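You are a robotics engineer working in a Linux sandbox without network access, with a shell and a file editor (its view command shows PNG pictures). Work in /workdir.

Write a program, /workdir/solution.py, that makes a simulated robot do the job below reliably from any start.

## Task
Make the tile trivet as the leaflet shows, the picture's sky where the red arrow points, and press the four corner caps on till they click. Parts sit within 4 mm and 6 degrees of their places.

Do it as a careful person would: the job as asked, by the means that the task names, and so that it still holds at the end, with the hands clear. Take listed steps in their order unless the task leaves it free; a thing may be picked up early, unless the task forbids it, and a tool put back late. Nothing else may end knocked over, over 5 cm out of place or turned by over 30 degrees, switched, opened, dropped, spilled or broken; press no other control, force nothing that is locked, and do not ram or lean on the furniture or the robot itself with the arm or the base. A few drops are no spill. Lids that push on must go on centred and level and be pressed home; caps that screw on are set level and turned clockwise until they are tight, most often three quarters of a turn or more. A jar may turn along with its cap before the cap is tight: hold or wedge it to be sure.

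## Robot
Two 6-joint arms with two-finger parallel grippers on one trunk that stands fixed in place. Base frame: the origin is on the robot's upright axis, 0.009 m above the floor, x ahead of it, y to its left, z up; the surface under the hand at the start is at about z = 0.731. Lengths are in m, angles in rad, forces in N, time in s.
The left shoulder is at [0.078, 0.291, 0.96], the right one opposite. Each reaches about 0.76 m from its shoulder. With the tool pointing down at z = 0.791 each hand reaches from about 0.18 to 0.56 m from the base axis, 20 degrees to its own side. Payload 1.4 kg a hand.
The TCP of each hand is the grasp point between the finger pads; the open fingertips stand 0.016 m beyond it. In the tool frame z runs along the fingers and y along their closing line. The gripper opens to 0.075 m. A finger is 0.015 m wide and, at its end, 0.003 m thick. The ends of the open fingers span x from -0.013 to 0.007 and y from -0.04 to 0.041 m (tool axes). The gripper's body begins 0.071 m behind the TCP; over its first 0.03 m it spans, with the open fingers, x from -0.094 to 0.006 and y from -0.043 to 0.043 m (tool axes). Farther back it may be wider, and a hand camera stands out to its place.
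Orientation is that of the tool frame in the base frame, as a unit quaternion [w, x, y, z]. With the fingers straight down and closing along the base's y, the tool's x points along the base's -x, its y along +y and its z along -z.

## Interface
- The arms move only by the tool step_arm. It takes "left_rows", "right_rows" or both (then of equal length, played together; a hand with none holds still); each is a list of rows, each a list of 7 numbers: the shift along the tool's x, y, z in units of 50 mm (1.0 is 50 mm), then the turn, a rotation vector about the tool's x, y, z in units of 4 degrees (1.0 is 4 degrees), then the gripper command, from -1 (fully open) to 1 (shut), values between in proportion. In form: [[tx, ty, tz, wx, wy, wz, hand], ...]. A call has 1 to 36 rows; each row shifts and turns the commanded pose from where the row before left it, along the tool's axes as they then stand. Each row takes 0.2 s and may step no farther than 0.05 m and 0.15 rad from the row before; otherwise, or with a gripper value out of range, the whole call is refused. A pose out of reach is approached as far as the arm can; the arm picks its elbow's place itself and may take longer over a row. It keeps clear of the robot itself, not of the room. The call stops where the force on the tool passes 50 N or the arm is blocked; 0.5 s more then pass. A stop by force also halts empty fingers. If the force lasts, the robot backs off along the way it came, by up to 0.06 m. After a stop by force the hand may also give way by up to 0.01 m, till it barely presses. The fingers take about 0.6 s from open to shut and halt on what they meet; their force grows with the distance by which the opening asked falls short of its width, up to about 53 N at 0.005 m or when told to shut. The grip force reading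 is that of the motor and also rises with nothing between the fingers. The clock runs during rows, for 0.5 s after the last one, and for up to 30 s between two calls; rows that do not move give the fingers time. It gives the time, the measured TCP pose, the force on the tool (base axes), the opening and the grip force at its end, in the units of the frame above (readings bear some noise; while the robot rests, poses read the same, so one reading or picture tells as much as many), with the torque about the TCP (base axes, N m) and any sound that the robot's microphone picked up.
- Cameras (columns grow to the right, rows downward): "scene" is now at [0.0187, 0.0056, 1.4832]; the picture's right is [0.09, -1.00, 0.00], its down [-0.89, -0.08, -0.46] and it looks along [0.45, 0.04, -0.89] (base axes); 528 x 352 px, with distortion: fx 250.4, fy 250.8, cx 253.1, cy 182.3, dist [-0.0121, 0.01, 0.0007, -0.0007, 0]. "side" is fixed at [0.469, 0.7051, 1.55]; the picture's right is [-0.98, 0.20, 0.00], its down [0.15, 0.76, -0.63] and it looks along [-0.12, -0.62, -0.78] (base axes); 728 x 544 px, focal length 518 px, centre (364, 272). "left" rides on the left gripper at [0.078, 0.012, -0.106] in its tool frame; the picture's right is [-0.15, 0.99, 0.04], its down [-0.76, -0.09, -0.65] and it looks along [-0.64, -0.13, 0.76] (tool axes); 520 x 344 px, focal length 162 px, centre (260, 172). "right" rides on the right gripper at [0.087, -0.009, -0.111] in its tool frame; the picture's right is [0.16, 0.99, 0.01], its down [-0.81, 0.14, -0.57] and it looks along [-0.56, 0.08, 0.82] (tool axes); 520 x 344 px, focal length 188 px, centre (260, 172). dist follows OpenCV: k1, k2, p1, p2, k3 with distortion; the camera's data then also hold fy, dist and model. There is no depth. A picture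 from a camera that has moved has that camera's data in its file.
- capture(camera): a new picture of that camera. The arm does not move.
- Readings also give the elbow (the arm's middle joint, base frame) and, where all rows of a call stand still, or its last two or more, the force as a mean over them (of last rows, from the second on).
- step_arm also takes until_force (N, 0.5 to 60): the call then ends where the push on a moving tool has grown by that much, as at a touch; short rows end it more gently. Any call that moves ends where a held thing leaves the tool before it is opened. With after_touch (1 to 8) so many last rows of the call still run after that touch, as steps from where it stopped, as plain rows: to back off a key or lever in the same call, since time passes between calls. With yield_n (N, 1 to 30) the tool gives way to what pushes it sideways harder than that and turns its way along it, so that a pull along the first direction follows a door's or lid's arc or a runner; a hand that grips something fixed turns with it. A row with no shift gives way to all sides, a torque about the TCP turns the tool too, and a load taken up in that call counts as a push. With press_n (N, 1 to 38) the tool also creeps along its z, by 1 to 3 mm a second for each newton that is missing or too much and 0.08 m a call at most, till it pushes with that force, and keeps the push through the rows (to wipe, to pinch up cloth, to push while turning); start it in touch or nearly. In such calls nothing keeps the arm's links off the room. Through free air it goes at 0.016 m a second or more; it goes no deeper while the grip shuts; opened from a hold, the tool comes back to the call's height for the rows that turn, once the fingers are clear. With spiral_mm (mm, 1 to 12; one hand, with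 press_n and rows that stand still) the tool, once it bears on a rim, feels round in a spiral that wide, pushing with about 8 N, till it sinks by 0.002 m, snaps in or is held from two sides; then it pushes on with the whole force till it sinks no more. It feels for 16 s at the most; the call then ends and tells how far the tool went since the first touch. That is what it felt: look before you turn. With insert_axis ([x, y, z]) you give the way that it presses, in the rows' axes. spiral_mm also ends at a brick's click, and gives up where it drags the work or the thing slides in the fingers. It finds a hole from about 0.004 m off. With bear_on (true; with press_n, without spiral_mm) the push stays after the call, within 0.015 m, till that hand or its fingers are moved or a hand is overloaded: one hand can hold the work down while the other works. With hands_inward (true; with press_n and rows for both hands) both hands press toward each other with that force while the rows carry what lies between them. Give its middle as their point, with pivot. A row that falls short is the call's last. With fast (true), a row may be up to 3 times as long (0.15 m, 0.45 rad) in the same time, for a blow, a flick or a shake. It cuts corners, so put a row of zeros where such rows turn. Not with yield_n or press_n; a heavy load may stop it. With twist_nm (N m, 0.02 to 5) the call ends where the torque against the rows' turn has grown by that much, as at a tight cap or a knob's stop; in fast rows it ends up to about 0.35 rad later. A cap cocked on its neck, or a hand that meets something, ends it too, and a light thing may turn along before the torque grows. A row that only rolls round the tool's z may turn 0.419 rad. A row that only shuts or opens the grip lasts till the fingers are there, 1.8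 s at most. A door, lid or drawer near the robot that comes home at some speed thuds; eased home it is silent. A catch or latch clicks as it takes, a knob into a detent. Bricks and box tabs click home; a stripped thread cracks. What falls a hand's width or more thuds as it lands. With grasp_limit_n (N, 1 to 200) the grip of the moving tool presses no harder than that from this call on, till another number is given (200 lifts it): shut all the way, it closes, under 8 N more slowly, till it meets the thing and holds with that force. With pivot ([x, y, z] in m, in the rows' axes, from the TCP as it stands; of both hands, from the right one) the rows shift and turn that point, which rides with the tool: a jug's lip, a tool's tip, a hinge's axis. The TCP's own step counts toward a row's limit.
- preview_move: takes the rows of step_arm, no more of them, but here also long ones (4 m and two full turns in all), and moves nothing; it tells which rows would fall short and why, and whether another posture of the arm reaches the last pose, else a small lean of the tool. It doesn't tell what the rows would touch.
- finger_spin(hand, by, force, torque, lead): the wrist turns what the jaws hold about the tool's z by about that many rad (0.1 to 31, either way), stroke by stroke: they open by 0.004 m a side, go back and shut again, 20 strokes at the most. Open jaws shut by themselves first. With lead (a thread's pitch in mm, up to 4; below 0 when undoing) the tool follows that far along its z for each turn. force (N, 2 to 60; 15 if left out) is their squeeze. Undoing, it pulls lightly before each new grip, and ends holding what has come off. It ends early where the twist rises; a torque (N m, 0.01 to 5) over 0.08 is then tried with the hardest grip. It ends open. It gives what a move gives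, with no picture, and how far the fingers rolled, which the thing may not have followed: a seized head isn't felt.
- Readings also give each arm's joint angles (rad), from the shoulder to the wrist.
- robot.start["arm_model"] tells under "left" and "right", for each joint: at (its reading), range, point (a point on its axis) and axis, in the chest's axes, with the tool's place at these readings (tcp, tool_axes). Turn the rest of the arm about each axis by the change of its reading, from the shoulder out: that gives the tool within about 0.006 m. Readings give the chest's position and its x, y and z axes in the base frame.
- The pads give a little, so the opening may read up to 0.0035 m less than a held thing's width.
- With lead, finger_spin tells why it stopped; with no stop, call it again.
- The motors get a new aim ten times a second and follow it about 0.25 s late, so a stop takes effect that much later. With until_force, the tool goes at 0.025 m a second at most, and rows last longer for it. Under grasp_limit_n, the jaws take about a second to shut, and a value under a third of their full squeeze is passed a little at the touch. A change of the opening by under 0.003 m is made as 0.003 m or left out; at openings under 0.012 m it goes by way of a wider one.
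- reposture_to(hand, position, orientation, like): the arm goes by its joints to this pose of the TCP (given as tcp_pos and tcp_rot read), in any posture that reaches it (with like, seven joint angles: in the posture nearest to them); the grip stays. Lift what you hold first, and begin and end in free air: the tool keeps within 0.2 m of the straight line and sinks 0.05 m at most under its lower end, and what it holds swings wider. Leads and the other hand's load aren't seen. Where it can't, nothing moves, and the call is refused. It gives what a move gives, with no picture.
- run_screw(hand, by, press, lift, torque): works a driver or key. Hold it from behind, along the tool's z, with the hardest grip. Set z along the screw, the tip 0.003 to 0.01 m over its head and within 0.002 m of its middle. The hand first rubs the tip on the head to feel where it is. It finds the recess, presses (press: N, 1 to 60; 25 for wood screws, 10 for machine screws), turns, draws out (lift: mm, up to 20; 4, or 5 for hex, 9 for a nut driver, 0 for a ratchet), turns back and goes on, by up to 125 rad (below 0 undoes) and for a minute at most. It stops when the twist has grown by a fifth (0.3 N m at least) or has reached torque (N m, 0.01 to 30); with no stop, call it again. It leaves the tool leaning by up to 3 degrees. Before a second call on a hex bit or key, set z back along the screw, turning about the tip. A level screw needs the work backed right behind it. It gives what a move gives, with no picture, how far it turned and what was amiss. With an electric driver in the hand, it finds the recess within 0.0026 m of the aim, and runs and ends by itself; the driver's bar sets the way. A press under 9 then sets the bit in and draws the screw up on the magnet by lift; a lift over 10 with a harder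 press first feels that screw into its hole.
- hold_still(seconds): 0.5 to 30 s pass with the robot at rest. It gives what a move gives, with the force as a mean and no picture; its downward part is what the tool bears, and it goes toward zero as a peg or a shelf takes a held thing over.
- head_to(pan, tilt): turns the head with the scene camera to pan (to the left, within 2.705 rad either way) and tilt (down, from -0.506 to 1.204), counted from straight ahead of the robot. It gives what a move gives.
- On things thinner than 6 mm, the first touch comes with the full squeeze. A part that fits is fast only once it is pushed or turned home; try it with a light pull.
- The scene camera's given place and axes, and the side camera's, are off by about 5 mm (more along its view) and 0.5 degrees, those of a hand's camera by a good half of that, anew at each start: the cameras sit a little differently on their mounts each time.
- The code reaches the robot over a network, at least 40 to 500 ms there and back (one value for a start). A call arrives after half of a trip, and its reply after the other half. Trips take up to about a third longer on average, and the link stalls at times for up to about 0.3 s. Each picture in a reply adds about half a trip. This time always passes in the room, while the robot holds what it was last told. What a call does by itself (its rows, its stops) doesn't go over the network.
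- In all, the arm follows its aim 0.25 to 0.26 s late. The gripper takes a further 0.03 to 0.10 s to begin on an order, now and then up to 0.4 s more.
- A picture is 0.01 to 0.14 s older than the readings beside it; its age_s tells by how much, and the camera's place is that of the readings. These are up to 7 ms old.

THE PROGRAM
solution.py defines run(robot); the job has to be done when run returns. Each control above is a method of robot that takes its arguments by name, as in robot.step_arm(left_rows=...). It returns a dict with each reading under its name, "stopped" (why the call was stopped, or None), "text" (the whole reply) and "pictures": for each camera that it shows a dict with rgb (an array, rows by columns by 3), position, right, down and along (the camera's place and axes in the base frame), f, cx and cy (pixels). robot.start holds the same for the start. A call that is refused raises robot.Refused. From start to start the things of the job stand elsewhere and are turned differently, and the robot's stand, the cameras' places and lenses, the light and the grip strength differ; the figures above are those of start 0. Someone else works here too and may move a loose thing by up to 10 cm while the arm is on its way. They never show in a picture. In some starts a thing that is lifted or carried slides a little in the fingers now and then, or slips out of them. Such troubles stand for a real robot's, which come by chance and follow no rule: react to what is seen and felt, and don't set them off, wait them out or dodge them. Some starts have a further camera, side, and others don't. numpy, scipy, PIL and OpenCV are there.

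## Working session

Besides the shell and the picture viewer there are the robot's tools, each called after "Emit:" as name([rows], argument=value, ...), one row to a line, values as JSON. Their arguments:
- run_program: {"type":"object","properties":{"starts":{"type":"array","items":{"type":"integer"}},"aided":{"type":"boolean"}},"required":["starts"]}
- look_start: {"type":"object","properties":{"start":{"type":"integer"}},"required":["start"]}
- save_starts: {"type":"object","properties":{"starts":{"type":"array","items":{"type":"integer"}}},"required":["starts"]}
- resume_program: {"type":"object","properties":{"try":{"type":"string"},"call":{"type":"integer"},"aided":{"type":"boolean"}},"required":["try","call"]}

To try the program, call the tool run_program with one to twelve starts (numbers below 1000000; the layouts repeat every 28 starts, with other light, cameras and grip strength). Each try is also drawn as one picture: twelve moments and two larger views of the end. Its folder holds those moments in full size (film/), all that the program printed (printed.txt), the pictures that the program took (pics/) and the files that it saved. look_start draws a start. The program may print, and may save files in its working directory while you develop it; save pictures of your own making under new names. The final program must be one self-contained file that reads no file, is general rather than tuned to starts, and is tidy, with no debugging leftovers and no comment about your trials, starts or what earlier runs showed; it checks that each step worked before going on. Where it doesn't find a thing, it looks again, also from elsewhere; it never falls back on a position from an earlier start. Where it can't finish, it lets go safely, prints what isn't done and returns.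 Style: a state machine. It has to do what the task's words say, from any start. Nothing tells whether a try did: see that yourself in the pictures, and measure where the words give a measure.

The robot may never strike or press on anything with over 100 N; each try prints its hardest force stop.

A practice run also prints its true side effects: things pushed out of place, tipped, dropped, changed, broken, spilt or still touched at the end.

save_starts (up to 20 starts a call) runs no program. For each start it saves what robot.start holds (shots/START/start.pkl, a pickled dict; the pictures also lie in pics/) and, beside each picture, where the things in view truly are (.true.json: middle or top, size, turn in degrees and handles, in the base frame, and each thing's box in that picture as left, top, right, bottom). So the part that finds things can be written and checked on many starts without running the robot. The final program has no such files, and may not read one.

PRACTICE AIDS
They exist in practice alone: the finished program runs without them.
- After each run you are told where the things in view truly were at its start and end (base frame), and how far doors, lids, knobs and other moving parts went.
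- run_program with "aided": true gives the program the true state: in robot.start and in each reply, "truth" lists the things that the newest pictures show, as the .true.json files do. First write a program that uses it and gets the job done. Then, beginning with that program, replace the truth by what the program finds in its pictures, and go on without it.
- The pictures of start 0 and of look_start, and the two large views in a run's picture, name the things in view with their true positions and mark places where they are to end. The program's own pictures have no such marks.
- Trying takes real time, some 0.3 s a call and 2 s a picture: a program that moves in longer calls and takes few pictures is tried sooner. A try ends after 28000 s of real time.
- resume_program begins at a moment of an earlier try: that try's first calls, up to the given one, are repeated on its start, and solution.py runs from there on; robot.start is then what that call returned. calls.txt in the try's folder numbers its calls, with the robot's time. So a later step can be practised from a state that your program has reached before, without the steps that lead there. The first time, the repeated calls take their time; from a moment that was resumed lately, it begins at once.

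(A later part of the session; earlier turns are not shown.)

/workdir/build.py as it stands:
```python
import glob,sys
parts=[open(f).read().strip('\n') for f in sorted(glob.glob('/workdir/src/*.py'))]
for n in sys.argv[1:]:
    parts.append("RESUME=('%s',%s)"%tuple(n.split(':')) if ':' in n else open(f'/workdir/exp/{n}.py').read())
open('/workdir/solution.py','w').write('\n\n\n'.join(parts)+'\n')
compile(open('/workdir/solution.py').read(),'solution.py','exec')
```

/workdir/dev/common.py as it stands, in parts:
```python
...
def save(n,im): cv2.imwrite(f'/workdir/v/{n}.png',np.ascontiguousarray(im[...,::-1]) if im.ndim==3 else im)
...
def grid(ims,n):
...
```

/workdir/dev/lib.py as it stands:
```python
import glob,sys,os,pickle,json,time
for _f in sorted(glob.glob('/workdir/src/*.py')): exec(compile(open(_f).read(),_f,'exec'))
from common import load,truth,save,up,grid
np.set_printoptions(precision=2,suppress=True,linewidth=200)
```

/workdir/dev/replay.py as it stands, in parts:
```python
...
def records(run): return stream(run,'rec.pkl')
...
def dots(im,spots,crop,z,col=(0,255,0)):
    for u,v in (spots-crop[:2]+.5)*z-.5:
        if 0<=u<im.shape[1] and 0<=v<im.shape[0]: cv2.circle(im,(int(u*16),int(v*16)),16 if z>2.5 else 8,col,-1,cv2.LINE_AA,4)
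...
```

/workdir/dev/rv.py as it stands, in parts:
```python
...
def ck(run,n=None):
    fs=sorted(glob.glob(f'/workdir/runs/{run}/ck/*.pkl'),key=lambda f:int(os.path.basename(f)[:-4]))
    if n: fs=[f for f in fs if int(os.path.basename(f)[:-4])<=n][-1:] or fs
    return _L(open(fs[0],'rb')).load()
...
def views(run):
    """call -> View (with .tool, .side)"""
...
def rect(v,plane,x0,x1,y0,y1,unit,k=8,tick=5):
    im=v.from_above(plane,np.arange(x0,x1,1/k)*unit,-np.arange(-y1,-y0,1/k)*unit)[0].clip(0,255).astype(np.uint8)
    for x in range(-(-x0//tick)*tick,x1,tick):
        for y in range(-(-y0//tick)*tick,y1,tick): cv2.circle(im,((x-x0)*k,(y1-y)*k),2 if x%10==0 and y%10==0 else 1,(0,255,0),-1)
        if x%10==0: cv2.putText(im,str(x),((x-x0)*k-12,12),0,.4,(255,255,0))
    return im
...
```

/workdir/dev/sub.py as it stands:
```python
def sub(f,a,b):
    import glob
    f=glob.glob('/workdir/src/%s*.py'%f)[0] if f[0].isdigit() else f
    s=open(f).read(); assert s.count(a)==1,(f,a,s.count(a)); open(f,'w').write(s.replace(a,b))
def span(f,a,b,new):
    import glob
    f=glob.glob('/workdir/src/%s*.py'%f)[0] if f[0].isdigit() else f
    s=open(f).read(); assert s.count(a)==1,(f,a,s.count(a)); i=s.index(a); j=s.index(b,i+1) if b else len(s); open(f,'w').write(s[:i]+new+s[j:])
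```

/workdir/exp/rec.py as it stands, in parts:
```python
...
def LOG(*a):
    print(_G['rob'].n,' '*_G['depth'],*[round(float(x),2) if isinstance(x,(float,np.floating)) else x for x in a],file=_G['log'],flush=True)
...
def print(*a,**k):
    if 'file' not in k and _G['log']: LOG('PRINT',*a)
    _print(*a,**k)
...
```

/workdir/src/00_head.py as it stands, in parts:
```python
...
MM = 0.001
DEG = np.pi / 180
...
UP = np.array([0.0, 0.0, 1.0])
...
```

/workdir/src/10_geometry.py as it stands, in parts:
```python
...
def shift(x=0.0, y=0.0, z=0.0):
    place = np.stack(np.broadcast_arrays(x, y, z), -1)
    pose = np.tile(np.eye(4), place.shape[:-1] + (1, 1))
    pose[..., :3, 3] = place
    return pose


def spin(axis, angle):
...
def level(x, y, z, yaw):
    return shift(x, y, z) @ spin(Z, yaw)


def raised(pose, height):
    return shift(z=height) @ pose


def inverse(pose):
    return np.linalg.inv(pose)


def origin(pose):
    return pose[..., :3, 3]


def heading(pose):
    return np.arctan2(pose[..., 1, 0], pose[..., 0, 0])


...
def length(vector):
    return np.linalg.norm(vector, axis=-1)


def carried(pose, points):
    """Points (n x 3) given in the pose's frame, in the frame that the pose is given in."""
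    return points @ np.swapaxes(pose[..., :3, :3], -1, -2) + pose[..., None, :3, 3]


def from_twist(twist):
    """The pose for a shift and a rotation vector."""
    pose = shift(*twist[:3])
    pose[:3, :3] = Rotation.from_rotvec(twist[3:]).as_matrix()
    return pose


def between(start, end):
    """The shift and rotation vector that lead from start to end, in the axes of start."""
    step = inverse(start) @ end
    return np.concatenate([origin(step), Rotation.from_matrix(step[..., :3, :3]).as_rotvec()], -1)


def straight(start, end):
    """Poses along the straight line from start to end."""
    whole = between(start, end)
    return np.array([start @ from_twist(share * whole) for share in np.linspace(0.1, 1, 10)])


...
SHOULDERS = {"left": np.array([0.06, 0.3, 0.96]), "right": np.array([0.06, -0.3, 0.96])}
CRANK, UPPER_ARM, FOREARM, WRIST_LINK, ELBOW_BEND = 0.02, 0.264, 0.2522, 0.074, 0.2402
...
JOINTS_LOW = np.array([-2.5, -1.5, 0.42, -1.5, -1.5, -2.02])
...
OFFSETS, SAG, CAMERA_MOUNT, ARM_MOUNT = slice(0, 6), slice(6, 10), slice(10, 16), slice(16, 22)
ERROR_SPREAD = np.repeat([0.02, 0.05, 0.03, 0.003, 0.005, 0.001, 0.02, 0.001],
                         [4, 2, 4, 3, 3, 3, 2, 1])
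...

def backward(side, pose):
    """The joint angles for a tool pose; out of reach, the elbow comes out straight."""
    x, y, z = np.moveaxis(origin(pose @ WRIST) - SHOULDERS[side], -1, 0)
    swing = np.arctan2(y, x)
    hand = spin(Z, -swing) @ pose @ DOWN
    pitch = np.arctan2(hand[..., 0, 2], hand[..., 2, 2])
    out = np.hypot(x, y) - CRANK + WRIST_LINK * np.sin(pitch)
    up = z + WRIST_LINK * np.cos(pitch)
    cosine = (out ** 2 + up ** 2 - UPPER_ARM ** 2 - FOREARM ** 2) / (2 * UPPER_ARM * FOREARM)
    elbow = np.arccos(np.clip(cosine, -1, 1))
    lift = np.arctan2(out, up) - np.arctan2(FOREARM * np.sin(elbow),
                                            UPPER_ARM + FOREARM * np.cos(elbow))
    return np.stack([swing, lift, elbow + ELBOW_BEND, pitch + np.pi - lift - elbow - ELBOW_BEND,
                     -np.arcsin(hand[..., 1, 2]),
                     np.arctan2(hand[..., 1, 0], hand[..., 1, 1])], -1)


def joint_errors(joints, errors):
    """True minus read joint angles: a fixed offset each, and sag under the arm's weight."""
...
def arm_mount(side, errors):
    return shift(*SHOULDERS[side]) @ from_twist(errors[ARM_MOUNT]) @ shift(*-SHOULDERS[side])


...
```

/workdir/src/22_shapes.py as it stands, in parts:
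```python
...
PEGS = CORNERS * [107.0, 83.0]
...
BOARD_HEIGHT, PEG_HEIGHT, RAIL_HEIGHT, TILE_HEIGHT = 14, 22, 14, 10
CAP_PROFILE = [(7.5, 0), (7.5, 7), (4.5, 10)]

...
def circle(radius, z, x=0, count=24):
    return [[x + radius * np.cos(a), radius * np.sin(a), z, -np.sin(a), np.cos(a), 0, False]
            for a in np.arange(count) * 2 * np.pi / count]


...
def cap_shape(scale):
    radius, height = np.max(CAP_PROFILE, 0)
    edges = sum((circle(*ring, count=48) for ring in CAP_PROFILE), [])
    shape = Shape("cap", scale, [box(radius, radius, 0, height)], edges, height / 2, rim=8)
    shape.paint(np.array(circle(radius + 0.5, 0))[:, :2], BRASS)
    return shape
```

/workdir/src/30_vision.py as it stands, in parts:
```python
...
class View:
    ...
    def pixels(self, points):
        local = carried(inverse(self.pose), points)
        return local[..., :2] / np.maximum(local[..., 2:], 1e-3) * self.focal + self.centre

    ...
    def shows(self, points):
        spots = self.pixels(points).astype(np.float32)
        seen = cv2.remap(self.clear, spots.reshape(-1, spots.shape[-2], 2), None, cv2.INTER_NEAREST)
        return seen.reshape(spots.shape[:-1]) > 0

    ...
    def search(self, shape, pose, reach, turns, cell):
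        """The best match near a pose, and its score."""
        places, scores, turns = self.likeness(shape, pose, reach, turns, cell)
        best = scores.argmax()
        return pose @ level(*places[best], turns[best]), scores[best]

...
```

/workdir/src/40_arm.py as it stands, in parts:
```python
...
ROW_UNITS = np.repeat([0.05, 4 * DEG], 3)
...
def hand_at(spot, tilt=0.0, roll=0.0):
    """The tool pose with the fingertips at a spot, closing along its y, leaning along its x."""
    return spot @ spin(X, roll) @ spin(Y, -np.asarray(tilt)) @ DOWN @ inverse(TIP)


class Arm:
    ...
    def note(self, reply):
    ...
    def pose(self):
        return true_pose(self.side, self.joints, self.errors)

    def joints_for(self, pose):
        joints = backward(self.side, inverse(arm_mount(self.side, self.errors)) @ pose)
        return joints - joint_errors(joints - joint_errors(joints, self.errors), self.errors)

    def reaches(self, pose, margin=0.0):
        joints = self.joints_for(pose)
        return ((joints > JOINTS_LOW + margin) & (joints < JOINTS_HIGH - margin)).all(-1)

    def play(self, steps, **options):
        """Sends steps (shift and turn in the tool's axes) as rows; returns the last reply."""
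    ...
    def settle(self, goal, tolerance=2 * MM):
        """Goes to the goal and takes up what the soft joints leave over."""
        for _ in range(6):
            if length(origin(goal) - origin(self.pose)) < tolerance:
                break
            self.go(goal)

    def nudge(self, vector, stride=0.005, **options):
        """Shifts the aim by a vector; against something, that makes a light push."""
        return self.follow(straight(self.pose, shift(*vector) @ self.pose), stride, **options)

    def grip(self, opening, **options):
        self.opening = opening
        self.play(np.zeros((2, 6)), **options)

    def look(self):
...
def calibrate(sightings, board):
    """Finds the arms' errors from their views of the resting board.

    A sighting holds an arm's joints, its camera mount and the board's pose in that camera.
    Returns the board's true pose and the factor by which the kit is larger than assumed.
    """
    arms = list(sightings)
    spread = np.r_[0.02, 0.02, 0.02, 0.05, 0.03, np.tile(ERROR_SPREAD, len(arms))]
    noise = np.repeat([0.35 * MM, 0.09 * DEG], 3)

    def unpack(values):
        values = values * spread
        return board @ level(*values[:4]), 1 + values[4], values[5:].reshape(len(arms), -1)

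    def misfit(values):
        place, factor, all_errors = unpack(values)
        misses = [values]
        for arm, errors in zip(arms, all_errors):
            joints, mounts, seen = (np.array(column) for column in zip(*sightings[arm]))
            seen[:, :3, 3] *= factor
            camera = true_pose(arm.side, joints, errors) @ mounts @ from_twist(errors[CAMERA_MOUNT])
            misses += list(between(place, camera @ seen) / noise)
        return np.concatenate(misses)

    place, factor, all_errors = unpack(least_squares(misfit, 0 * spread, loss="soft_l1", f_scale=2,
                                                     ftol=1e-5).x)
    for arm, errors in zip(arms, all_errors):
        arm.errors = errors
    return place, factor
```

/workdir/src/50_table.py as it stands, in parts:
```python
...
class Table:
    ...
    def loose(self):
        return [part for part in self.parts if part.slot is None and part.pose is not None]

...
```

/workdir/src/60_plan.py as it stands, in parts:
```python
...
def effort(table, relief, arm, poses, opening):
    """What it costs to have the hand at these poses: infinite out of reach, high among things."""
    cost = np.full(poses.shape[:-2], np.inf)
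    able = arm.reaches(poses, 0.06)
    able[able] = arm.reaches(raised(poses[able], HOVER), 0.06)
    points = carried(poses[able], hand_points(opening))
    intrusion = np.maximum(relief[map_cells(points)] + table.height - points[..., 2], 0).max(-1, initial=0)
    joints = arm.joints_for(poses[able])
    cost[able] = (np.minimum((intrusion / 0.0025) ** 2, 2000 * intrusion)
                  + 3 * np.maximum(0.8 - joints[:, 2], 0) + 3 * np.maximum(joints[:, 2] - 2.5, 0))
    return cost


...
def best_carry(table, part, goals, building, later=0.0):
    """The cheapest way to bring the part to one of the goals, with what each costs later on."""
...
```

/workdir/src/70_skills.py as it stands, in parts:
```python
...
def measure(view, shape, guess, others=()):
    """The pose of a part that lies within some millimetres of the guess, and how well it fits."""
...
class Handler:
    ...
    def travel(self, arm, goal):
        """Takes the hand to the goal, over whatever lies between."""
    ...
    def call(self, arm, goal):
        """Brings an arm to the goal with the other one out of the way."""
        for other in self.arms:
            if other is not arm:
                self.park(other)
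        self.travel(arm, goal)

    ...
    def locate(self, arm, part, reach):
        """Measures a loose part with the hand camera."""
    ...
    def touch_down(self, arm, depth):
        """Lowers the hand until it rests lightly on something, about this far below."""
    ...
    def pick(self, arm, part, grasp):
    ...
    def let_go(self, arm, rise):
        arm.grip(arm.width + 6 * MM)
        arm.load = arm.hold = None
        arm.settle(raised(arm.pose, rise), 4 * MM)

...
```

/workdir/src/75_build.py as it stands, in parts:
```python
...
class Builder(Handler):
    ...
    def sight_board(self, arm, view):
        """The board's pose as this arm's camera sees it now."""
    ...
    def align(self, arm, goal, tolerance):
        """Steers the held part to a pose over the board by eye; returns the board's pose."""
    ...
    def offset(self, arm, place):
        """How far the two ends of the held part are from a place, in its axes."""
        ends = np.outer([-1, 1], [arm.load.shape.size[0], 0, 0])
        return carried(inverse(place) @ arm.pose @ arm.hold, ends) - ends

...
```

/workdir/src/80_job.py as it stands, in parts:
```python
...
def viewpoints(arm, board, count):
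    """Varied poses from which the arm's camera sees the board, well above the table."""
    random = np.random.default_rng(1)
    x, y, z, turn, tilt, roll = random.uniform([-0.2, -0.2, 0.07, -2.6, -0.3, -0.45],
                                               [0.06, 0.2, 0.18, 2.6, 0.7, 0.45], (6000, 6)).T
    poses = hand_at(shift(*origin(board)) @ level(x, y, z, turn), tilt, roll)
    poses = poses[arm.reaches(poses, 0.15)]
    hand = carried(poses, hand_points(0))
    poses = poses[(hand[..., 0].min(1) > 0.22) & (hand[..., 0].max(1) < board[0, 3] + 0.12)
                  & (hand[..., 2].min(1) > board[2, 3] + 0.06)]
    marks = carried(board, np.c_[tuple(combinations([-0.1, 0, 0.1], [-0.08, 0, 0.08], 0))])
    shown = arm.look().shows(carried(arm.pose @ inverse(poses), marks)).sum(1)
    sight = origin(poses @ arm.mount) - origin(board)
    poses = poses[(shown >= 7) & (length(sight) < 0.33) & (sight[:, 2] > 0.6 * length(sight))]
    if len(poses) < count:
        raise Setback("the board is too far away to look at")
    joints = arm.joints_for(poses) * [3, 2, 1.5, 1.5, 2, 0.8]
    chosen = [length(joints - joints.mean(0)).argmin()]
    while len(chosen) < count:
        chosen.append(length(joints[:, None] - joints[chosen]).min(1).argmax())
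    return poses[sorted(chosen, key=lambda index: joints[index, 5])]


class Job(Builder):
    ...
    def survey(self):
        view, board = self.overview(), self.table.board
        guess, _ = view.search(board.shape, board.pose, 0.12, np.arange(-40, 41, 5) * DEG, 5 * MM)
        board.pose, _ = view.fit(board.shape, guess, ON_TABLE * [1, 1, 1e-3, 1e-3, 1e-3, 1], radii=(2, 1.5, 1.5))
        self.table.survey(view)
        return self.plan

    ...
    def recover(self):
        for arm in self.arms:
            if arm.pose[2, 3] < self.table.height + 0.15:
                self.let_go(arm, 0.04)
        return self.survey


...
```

View /workdir/v/a.png

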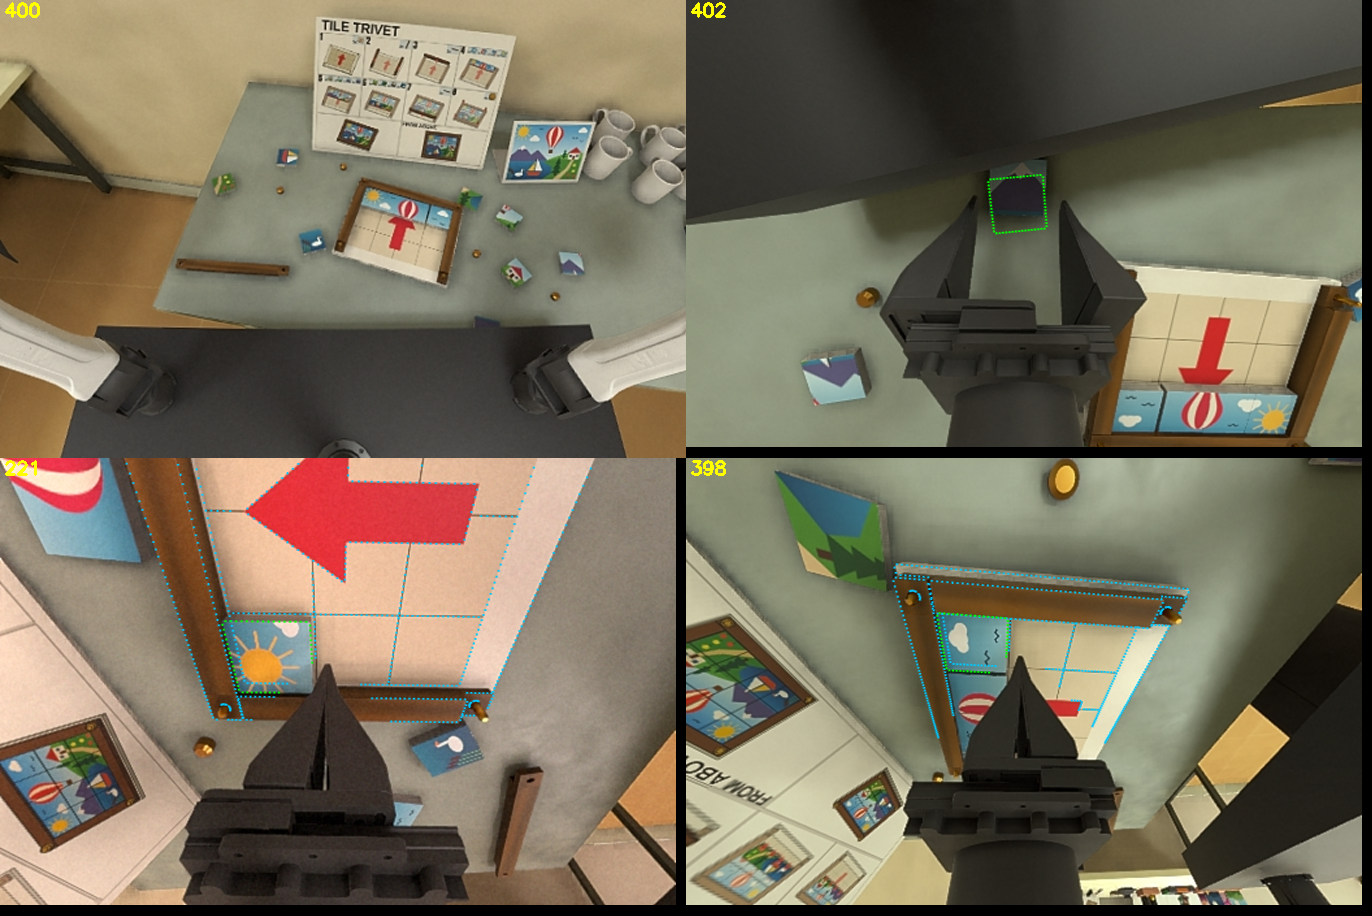

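```bash
cd /workdir/dev && cat > m4.py <<'E'
from rv import *
R={r[0]:r for r in records('015')}
for n in 187,189,191,193,195,198:
    r=R[n][3]; print(n,r['time_s'],len(R[n][2]['left_rows']),r['left_tcp_pos'],r['left_joint angles'],r['left_contact_force'],[l for l in r['text'].split('\n') if not l.startswith(('left_','right_','chest','head','time'))])
a=ck('015_start15')['arms'][0]; a.note(R[187][3]); P=a.reading
for row in R[189][2]['left_rows']:
    P=P@from_twist(np.array(row[:6])*ROW_UNITS); print(origin(P)*1000,backward('left',P))
E
python m4.py
```

```text
187 258.4 3 [0.5185, 0.0669, 0.7793] [0.548, 1.244, 0.0, 0.661, 1.218, 1.559, -1.281] [4.2, -2.3, -0.4] ["left joints allow a turn about the tool's z of: [0.698, -0.175]"]
189 265.5 32 [0.4664, -0.059, 0.8104] [0.651, 1.225, 0.0, 0.579, 1.311, 1.581, 1.899] [1.1, -0.7, -1.3] ["left joints allow a turn about the tool's z of: [0.175, 0.0]"]
191 267.4 4 [0.4593, -0.084, 0.7959] [0.677, 1.342, 0.0, 0.415, 1.342, 1.529, 1.869] [-0.4, 0.6, -0.3] ["left joints allow a turn about the tool's z of: [0.0, -0.175]"]
193 268.9 2 [0.4507, -0.0818, 0.7807] [0.682, 1.354, 0.0, 0.45, 1.33, 1.525, 1.85] [-2.6, 2.3, -0.7] ["left joints allow a turn about the tool's z of: [0.0, -0.175]"]
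195 270.2 3 [0.4633, -0.0867, 0.7964] [0.674, 1.349, 0.0, 0.403, 1.328, 1.52, 1.854] [2.7, -1.4, -0.3] ["left joints allow a turn about the tool's z of: [0.0, -0.175]"]
198 271.7 3 [0.4649, -0.0861, 0.7787] [0.672, 1.405, 0.0, 0.358, 1.326, 1.524, 1.854] [-1.1, 1.6, -0.5] ["left joints allow a turn about the tool's z of: [0.0, -0.175]"]
[515.64  65.3  779.63] [-0.55  1.27  0.62  1.25 -0.01 -1.24]
[513.32  60.03 781.19] [-0.56  1.33  0.49  1.32 -0.01 -1.13]
[497.35  66.84 765.57] [-0.56  1.4   0.42  1.39 -0.01 -1.05]
[476.14  78.72 745.59] [-0.56  1.45  0.42  1.45 -0.01 -1.02]
[468.54  79.   745.99] [-0.57  1.45  0.42  1.46 -0.01 -0.91]
[464.19  76.75 750.83] [-0.57  1.44  0.42  1.46 -0.01 -0.8 ]
[459.99  74.39 755.01] [-0.57  1.43  0.42  1.46 -0.01 -0.69]
[455.51  72.19 757.47] [-0.57  1.43  0.42  1.46 -0.01 -0.58]
[451.2   69.86 759.18] [-0.57  1.43  0.42  1.47 -0.01 -0.47]
[447.28  67.25 760.52] [-0.57  1.42  0.42  1.47 -0.01 -0.36]
[443.88  64.51 761.42] [-0.57  1.42  0.42  1.47 -0.01 -0.25]
[440.95  61.57 762.31] [-0.57  1.42  0.42  1.47 -0.01 -0.14]
[438.46  58.37 763.18] [-0.57  1.42  0.42  1.47 -0.01 -0.03]
[436.39  54.84 764.04] [-0.57  1.42  0.42  1.47 -0.01  0.08]
[434.68  50.92 764.89] [-0.57  1.42  0.42  1.47 -0.01  0.19]
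[433.29  46.55 765.72] [-0.57  1.41  0.42  1.48 -0.    0.3 ]
[432.17  41.68 766.43] [-0.57  1.41  0.42  1.48 -0.    0.41]
[431.24  36.26 766.99] [-0.57  1.41  0.42  1.48 -0.    0.52]
[430.4  30.2 767.4] [-0.57  1.41  0.42  1.48 -0.    0.63]
[430.31  24.45 767.65] [-0.57  1.41  0.42  1.48 -0.    0.74]
[430.65  18.62 767.74] [-0.58  1.4   0.42  1.48 -0.    0.86]
[431.26  12.57 767.58] [-0.58  1.4   0.42  1.48 -0.    0.97]
[432.11   6.32 767.11] [-0.59  1.4   0.42  1.48 -0.    1.08]
[433.16  -0.11 766.48] [-0.59  1.4   0.42  1.48 -0.    1.2 ]
[434.36  -6.72 765.74] [-0.6   1.4   0.42  1.48 -0.    1.32]
[435.5  -13.37 765.18] [-0.61  1.4   0.42  1.48 -0.    1.43]
[436.61 -20.06 764.8 ] [-0.61  1.4   0.42  1.48 -0.    1.55]
[451.35 -33.62 782.36] [-0.62  1.36  0.42  1.44 -0.    1.61]
[466.92 -47.97 805.17] [-0.63  1.31  0.43  1.39 -0.    1.67]
[468.52 -55.22 810.68] [-0.64  1.26  0.51  1.34 -0.    1.78]
[467.25 -58.96 811.39] [-0.64  1.23  0.57  1.31 -0.    1.87]
[466.74 -60.42 810.77] [-0.65  1.22  0.59  1.3  -0.    1.9 ]
```

```bash
cd /workdir/dev && cat > m5.py <<'E'
from rv import *
ims=[]
def draw(v,b,z=1.3):
    im=up(v.rgb.astype(np.uint8),z); (x0,y0,z0),(x1,y1,z1)=b
    for a,c,col in ((x1,y0,z1),(x1,y1,z1),(0,255,0)),((x1,y0,z0),(x1,y1,z0),(255,0,255)),((x0,y0,z1),(x1,y0,z1),(0,255,0)),((x0,y1,z1),(x1,y1,z1),(0,255,0)):
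        dots(im,v.pixels(np.linspace(a,c,150)),np.zeros(4),z,col)
    return im
B=[[-.1,-.43,.78],[.155,.43,.85]]
V=views('015_start15'); W=views('014_start21')
ims=[draw(V[n],B) for n in (400,402,398)]+[draw([v for v in W.values() if v.side=='scene'][-1],B)]
save('a',grid(ims,2))
for r in '015_start15','014_start21':
    J=ck(r); print(between(shift(),J['scene_error'])*1000,[a.errors[16:]*1000 for a in J['arms']],origin(J['table'].board.pose),heading(J['table'].board.pose)/DEG)
E
python m5.py
```

```text
[ 0.27 -6.57 -1.3  -0.    0.   23.7 ] [array([ 0.18,  2.57, -1.84,  9.83, -5.36,  0.06]), array([-0.17, -2.62,  1.78,  2.29,  5.02,  0.04])] [ 0.41 -0.09  0.76] -102.5551171380328
[ 6.04  0.87 -2.83 -0.    0.    1.15] [array([ -0.04,  -2.64,  -0.  ,  -2.8 , -18.26,  -0.04]), array([  0.05,   2.64,  -0.03,   2.31, -12.95,   0.01])] [0.46 0.07 0.76] -91.16223141816592
```

View /workdir/v/a.png

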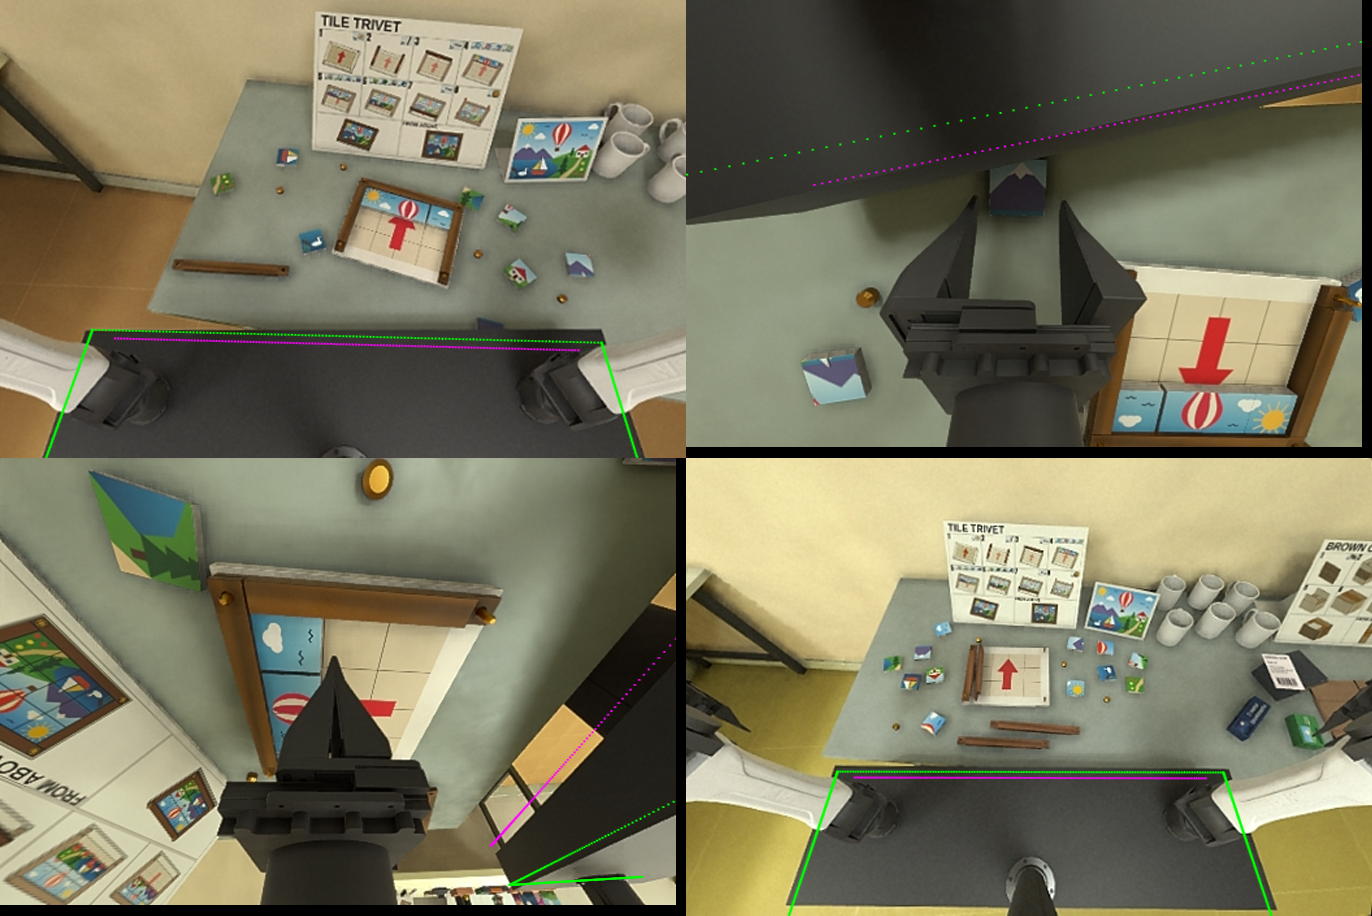

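```bash
cd /workdir/dev && cat > m6.py <<'E'
from rv import *
run='015_start15'; V=views(run); T=ck(run)['table']; u=T.unit; ims=[]; sh=cap_shape(u/MM); c=[]
for p in T.loose():
    if p.name!='cap': continue
    print(origin(p.pose),p.score)
    for n,v in V.items():
        d=origin(v.pose)-origin(p.pose)
        if v.side!='scene' and v.shows(carried(p.pose,sh.edges[:,:3]*2)).all() and length(d)<.26: c.append((np.arcsin(d[2]/length(d))/DEG,length(d),n,p))
c.sort(key=lambda x:x[0])
for el,d,n,p in [c[int(i)] for i in np.linspace(0,len(c)-1,12)]:
    v=V[n]; g,s=v.search(sh,p.pose,.012,[0],1.5*MM); g,s2=measure(v,sh,g)
    e=origin(v.pose)-origin(g); az=np.arctan2(e[1],e[0]); pl=shift(*origin(g))@spin(Z,az+np.pi/2)@spin(X,np.pi/2-el*DEG)
    im=rect(v,pl,-14,14,-10,18,u,12)
    P=carried(g,sh.edges[:,:3]); L=carried(inverse(pl),P); E=origin(inverse(pl)@v.pose); Q=(E+(L-E)*(E[2]/(E[2]-L[:,2:])))/u
    for x,y,_ in Q[::2]: cv2.circle(im,(int((x+14)*12),int((18-y)*12)),1,(0,200,255),-1)
    cv2.putText(im,'%d el%d %.2f %.2f'%(n,el,s,s2),(4,325),0,.55,(255,255,255)); ims.append(im)
save('a',grid(ims,4))
E
python m6.py
```

```text
[0.52 0.17 0.74] 0.88055134
[ 0.36 -0.29  0.74] 0.89789355
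[0.59 0.01 0.74] 0.874005
[ 0.26 -0.45  0.74] 0.87302583
```

View /workdir/v/a.png

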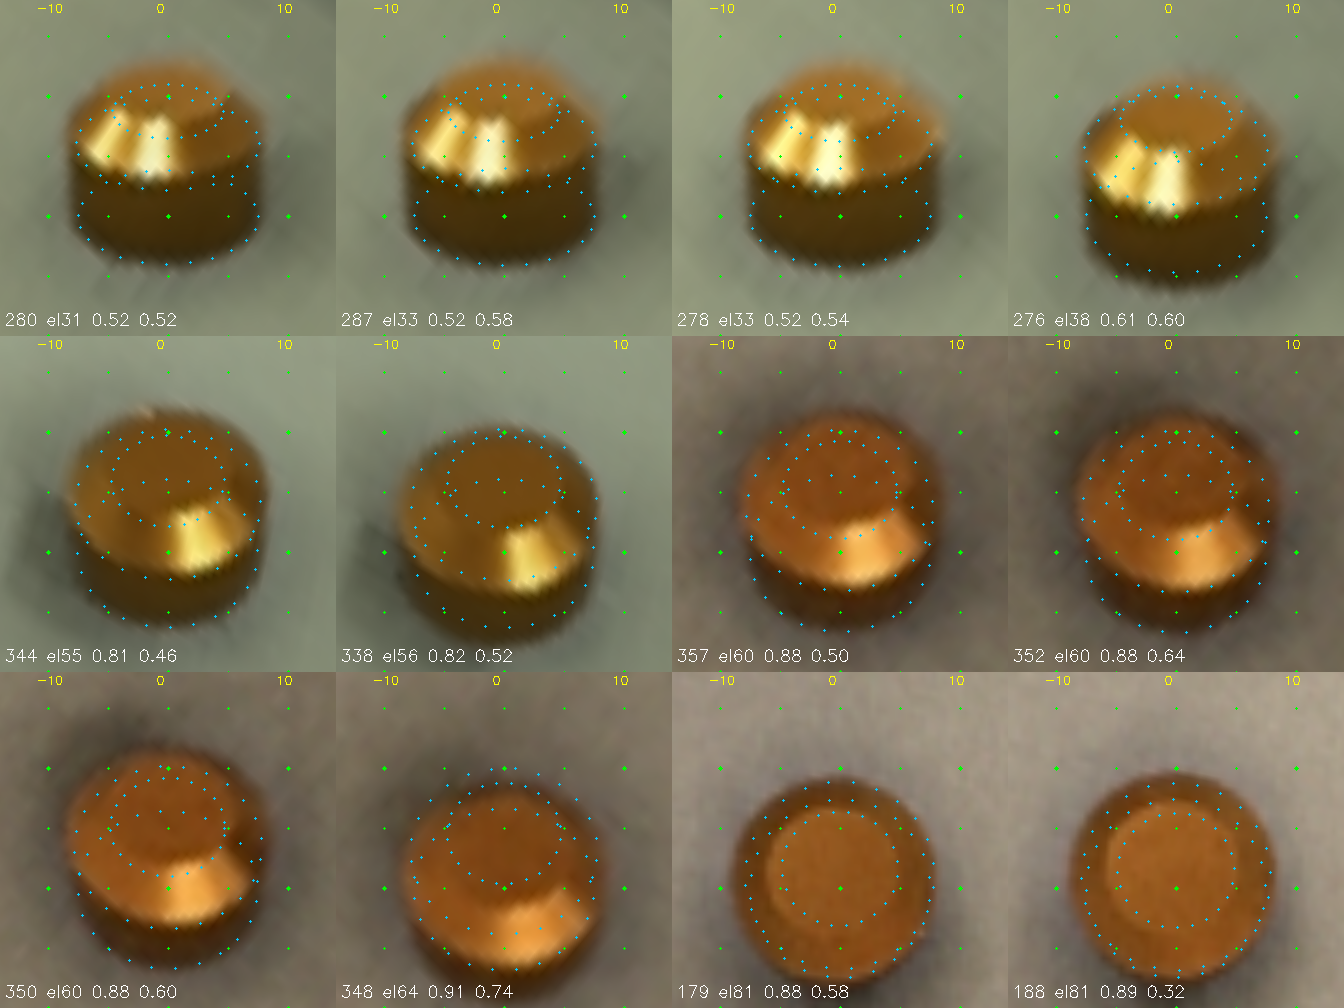

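```bash
cd /workdir/dev && python - <<'E'
from sub import *
sub('22','[(7.5, 0), (7.5, 7), (4.5, 10)]','[(8, 0), (8, 8.5), (5.2, 11.5)]')
sub('10','''def backward(side, pose):
    """The joint angles for a tool pose; out of reach, the elbow comes out straight."""''','''def backward(side, pose, straightest=ELBOW_BEND):
    """The joint angles for a tool pose; out of reach, the tool falls short at the same height."""''')
sub('10','''    elbow = np.arccos(np.clip(cosine, -1, 1))
''','''    excess = np.maximum(cosine - np.cos(straightest - ELBOW_BEND), 0)
    out = np.sqrt(np.maximum(out ** 2 - 2 * UPPER_ARM * FOREARM * excess, 0))
    elbow = np.arccos(np.clip(cosine - excess, -1, 1))
''')
sub('10','[0.02, 0.05, 0.03, 0.003, 0.005, 0.001, 0.02, 0.001]','[0.02, 0.05, 0.03, 0.003, 0.005, 0.005, 0.02, 0.001]')
sub('40','''        joints = backward(self.side, inverse(arm_mount(self.side, self.errors)) @ pose)
        return joints - joint_errors(joints - joint_errors(joints, self.errors), self.errors)
''','''        straightest = JOINTS_LOW[2] + max(self.errors[2], 0)
        joints = backward(self.side, inverse(arm_mount(self.side, self.errors)) @ pose, straightest)
        return joints - joint_errors(joints - joint_errors(joints, self.errors), self.errors)
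''')
sub('40','''    def reaches(self, pose, margin=0.0):
        joints = self.joints_for(pose)
''','''    def reaches(self, pose, margin=0.06):
        joints, margin = self.joints_for(pose), margin * np.array([1, 1, 3, 1, 1, 1])
''')
sub('40','''            misses += list(between(place, camera @ seen) / noise)''','''            misses += list(between(place, camera @ seen) / noise)''')
sub('40','np.r_[0.02, 0.02, 0.02, 0.05, 0.03,','np.r_[0.012, 0.012, 0.02, 0.008, 0.03,')
sub('60','3 * np.maximum(0.8 - joints[:, 2], 0)','8 * np.maximum(0.85 - joints[:, 2], 0)')
sub('60','able = arm.reaches(poses, 0.06)','able = arm.reaches(poses)')
sub('60','HOVER), 0.06)','HOVER))')
sub('80','arm.reaches(poses, 0.15)','arm.reaches(poses, 0.1)')
E
cd ..; cat > exp/e7.py <<'E'
def TXT(r): LOG('TEXT',[l for l in r['text'].split('\n') if not l.startswith(('left','right','chest','head'))],[k for k in r if not k.startswith(('left','right','chest','head'))])
def press(arm,f,n=3,**k):
    p=arm.pose; r=arm.play(np.zeros((n,6)),press_n=f,insert_axis=(-UP@arm.pose[:3,:3]).tolist(),**k)
    LOG('press',f,k,(origin(arm.pose)-origin(p))/MM,between(p,arm.pose)[3:]/DEG,r[arm.side+'_contact_force'],arm.width/MM); TXT(r); return r
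def after_resume(job):
    T=job.table
    for i in 1,0:
        goals=T.board.pose@job.steps[-4+i][1]
        c=min((best_carry(T,p,goals,True) for p in T.loose() if p.name=='cap'),key=lambda c:c.cost); arm=c.arm
        LOG('STATE cap',c.cost,arm.side)
        try:
            job.pick(arm,c.part,c.grasp); slot=inverse(T.board.pose)@c.goal@c.grasp@arm.hold
            slot=level(*origin(inverse(T.board.pose)@c.goal),heading(slot))
            job.travel(arm,raised(T.board.pose@slot@inverse(arm.hold),.025))
            place=job.align(arm,raised(slot,.012),.8*MM)@slot
            arm.nudge(-UP*.012,.003); job.offset(arm,place); arm.look()
            if i: 
                press(arm,30,spiral_mm=4); job.offset(arm,place); arm.look()
                press(arm,36,10); job.offset(arm,place); arm.look()
            else:
                for f in 6,12,20,28,36: press(arm,f,8); job.offset(arm,place)
            arm.look(); job.let_go(arm,.03); c.part.slot=slot; job.sight_board(arm,arm.look())
        except (Setback,job.robot.Refused) as e: print(e); job.recover()
    job.survey()
    part=T.parts[9]; arm=job.arms[0]
    for tilt,roll,turn,f in (.75,0,0,3),(0,.9,-np.pi/2,6):
        d=origin(part.pose)-SHOULDERS['left']; az=np.arctan2(d[1],d[0]); u=np.r_[d[:2],0]/length(d[:2])
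        H=lambda:hand_at(level(*origin(part.pose)+UP*(.0105+.007*np.sin(tilt)+.003*np.sin(roll)),az+turn),tilt,roll)
        LOG('STATE drag',arm.reaches(H())); arm.opening=0
        job.call(arm,raised(H(),.04)); job.locate(arm,part,.025); arm.settle(raised(H(),.004)); job.touch_down(arm,.003)
        arm.nudge(-UP*f*3*MM); arm.look(); arm.nudge(-u*.04); arm.look(); arm.settle(raised(arm.pose,.04),.005); job.locate(arm,part,.05)
    job.survey()
    arm=job.arms[0]; peg=lambda:T.board.pose@shift(*PEGS[3]*T.unit,.0155*T.unit/MM)
    H=lambda:hand_at(level(*origin(peg()),-.6))
    arm.opening=.02; job.call(arm,raised(H(),.03)); job.sight_board(arm,arm.look()); arm.settle(H(),1.5*MM); arm.grip(0); goal=shift(-.025,.02)@arm.pose
    LOG('STATE tow')
    arm.settle(goal,3*MM); job.sight_board(arm,arm.look()); job.let_go(arm,.03); job.sight_board(arm,arm.look())
E
python build.py rec 015_start15:400 e7; tail -3 runs/015_start15/calls.txt; sed -n 398,402p runs/015_start15/calls.txt
```

```text
442 600.1 s capture
443 606.1 s step_arm
444 606.2 s capture
398 515.9 s capture
399 521.2 s step_arm
400 521.3 s capture
401 525.3 s step_arm
402 525.3 s capture
```

Emit:
resume_program(try="015_start15", call=400, aided=true)

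```text
start 15: the program ran to its end; ended at 667 s after 105 calls; force stops 0; side effects: none; picture: runs/016_start15/film.png
truly, at the start (base frame, m): trivet board middle [0.407, -0.103, 0.762], turned -104.0 degrees; short rail middle [0.206, -0.053, 0.75], turned 75.0 degrees; long rail middle [0.317, 0.242, 0.75], turned 86.0 degrees; short rail middle [0.265, -0.014, 0.75], turned -100.0 degrees; long rail middle [0.429, -0.62, 0.75], turned 49.0 degrees; sun tile middle [0.517, 0.069, 0.748], turned 79.0 degrees; cloud tile middle [0.428, 0.25, 0.748], turned -122.0 degrees; balloon tile middle [0.544, -0.175, 0.748], turned 67.0 degrees; birds tile middle [0.446, 0.16, 0.748], turned -118.0 degrees; peak tile middle [0.18, -0.285, 0.748], turned 75.0 degrees; ridge tile middle [0.323, -0.506, 0.748], turned -96.0 degrees; basket tile middle [0.439, -0.386, 0.748], turned -132.0 degrees; house tile middle [0.302, -0.372, 0.748], turned -147.0 degrees; swan tile middle [0.425, 0.078, 0.748], turned -43.0 degrees; boat tile middle [0.62, 0.145, 0.748], turned 178.0 degrees; fir tile middle [0.491, -0.301, 0.748], turned 60.0 degrees
truly, at the end (base frame, m): trivet board middle [0.314, -0.187, 0.762], turned -88.0 degrees; short rail middle [0.318, -0.3, 0.765], turned 2.0 degrees; long rail middle [0.317, 0.242, 0.75], turned 86.0 degrees; short rail middle [0.31, -0.073, 0.765], turned 2.0 degrees; long rail middle [0.427, -0.617, 0.75], turned 49.0 degrees; sun tile middle [0.367, -0.107, 0.763], turned -88.0 degrees; cloud tile middle [0.361, -0.141, 0.77], turned -88.0 degrees; balloon tile middle [0.366, -0.192, 0.763], turned -88.0 degrees; birds tile middle [0.367, -0.243, 0.763], turned -87.0 degrees; peak tile middle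 [0.18, -0.285, 0.748], turned 75.0 degrees; ridge tile middle [0.323, -0.506, 0.748], turned -96.0 degrees; basket tile middle [0.439, -0.386, 0.748], turned -132.0 degrees; house tile middle [0.302, -0.372, 0.748], turned -147.0 degrees; swan tile middle [0.385, 0.071, 0.748], turned -64.0 degrees; boat tile middle [0.555, 0.164, 0.748], turned 179.0 degrees; fir tile middle [0.491, -0.301, 0.748], turned 60.0 degrees
the board is not where it was
the board is not where it was
```

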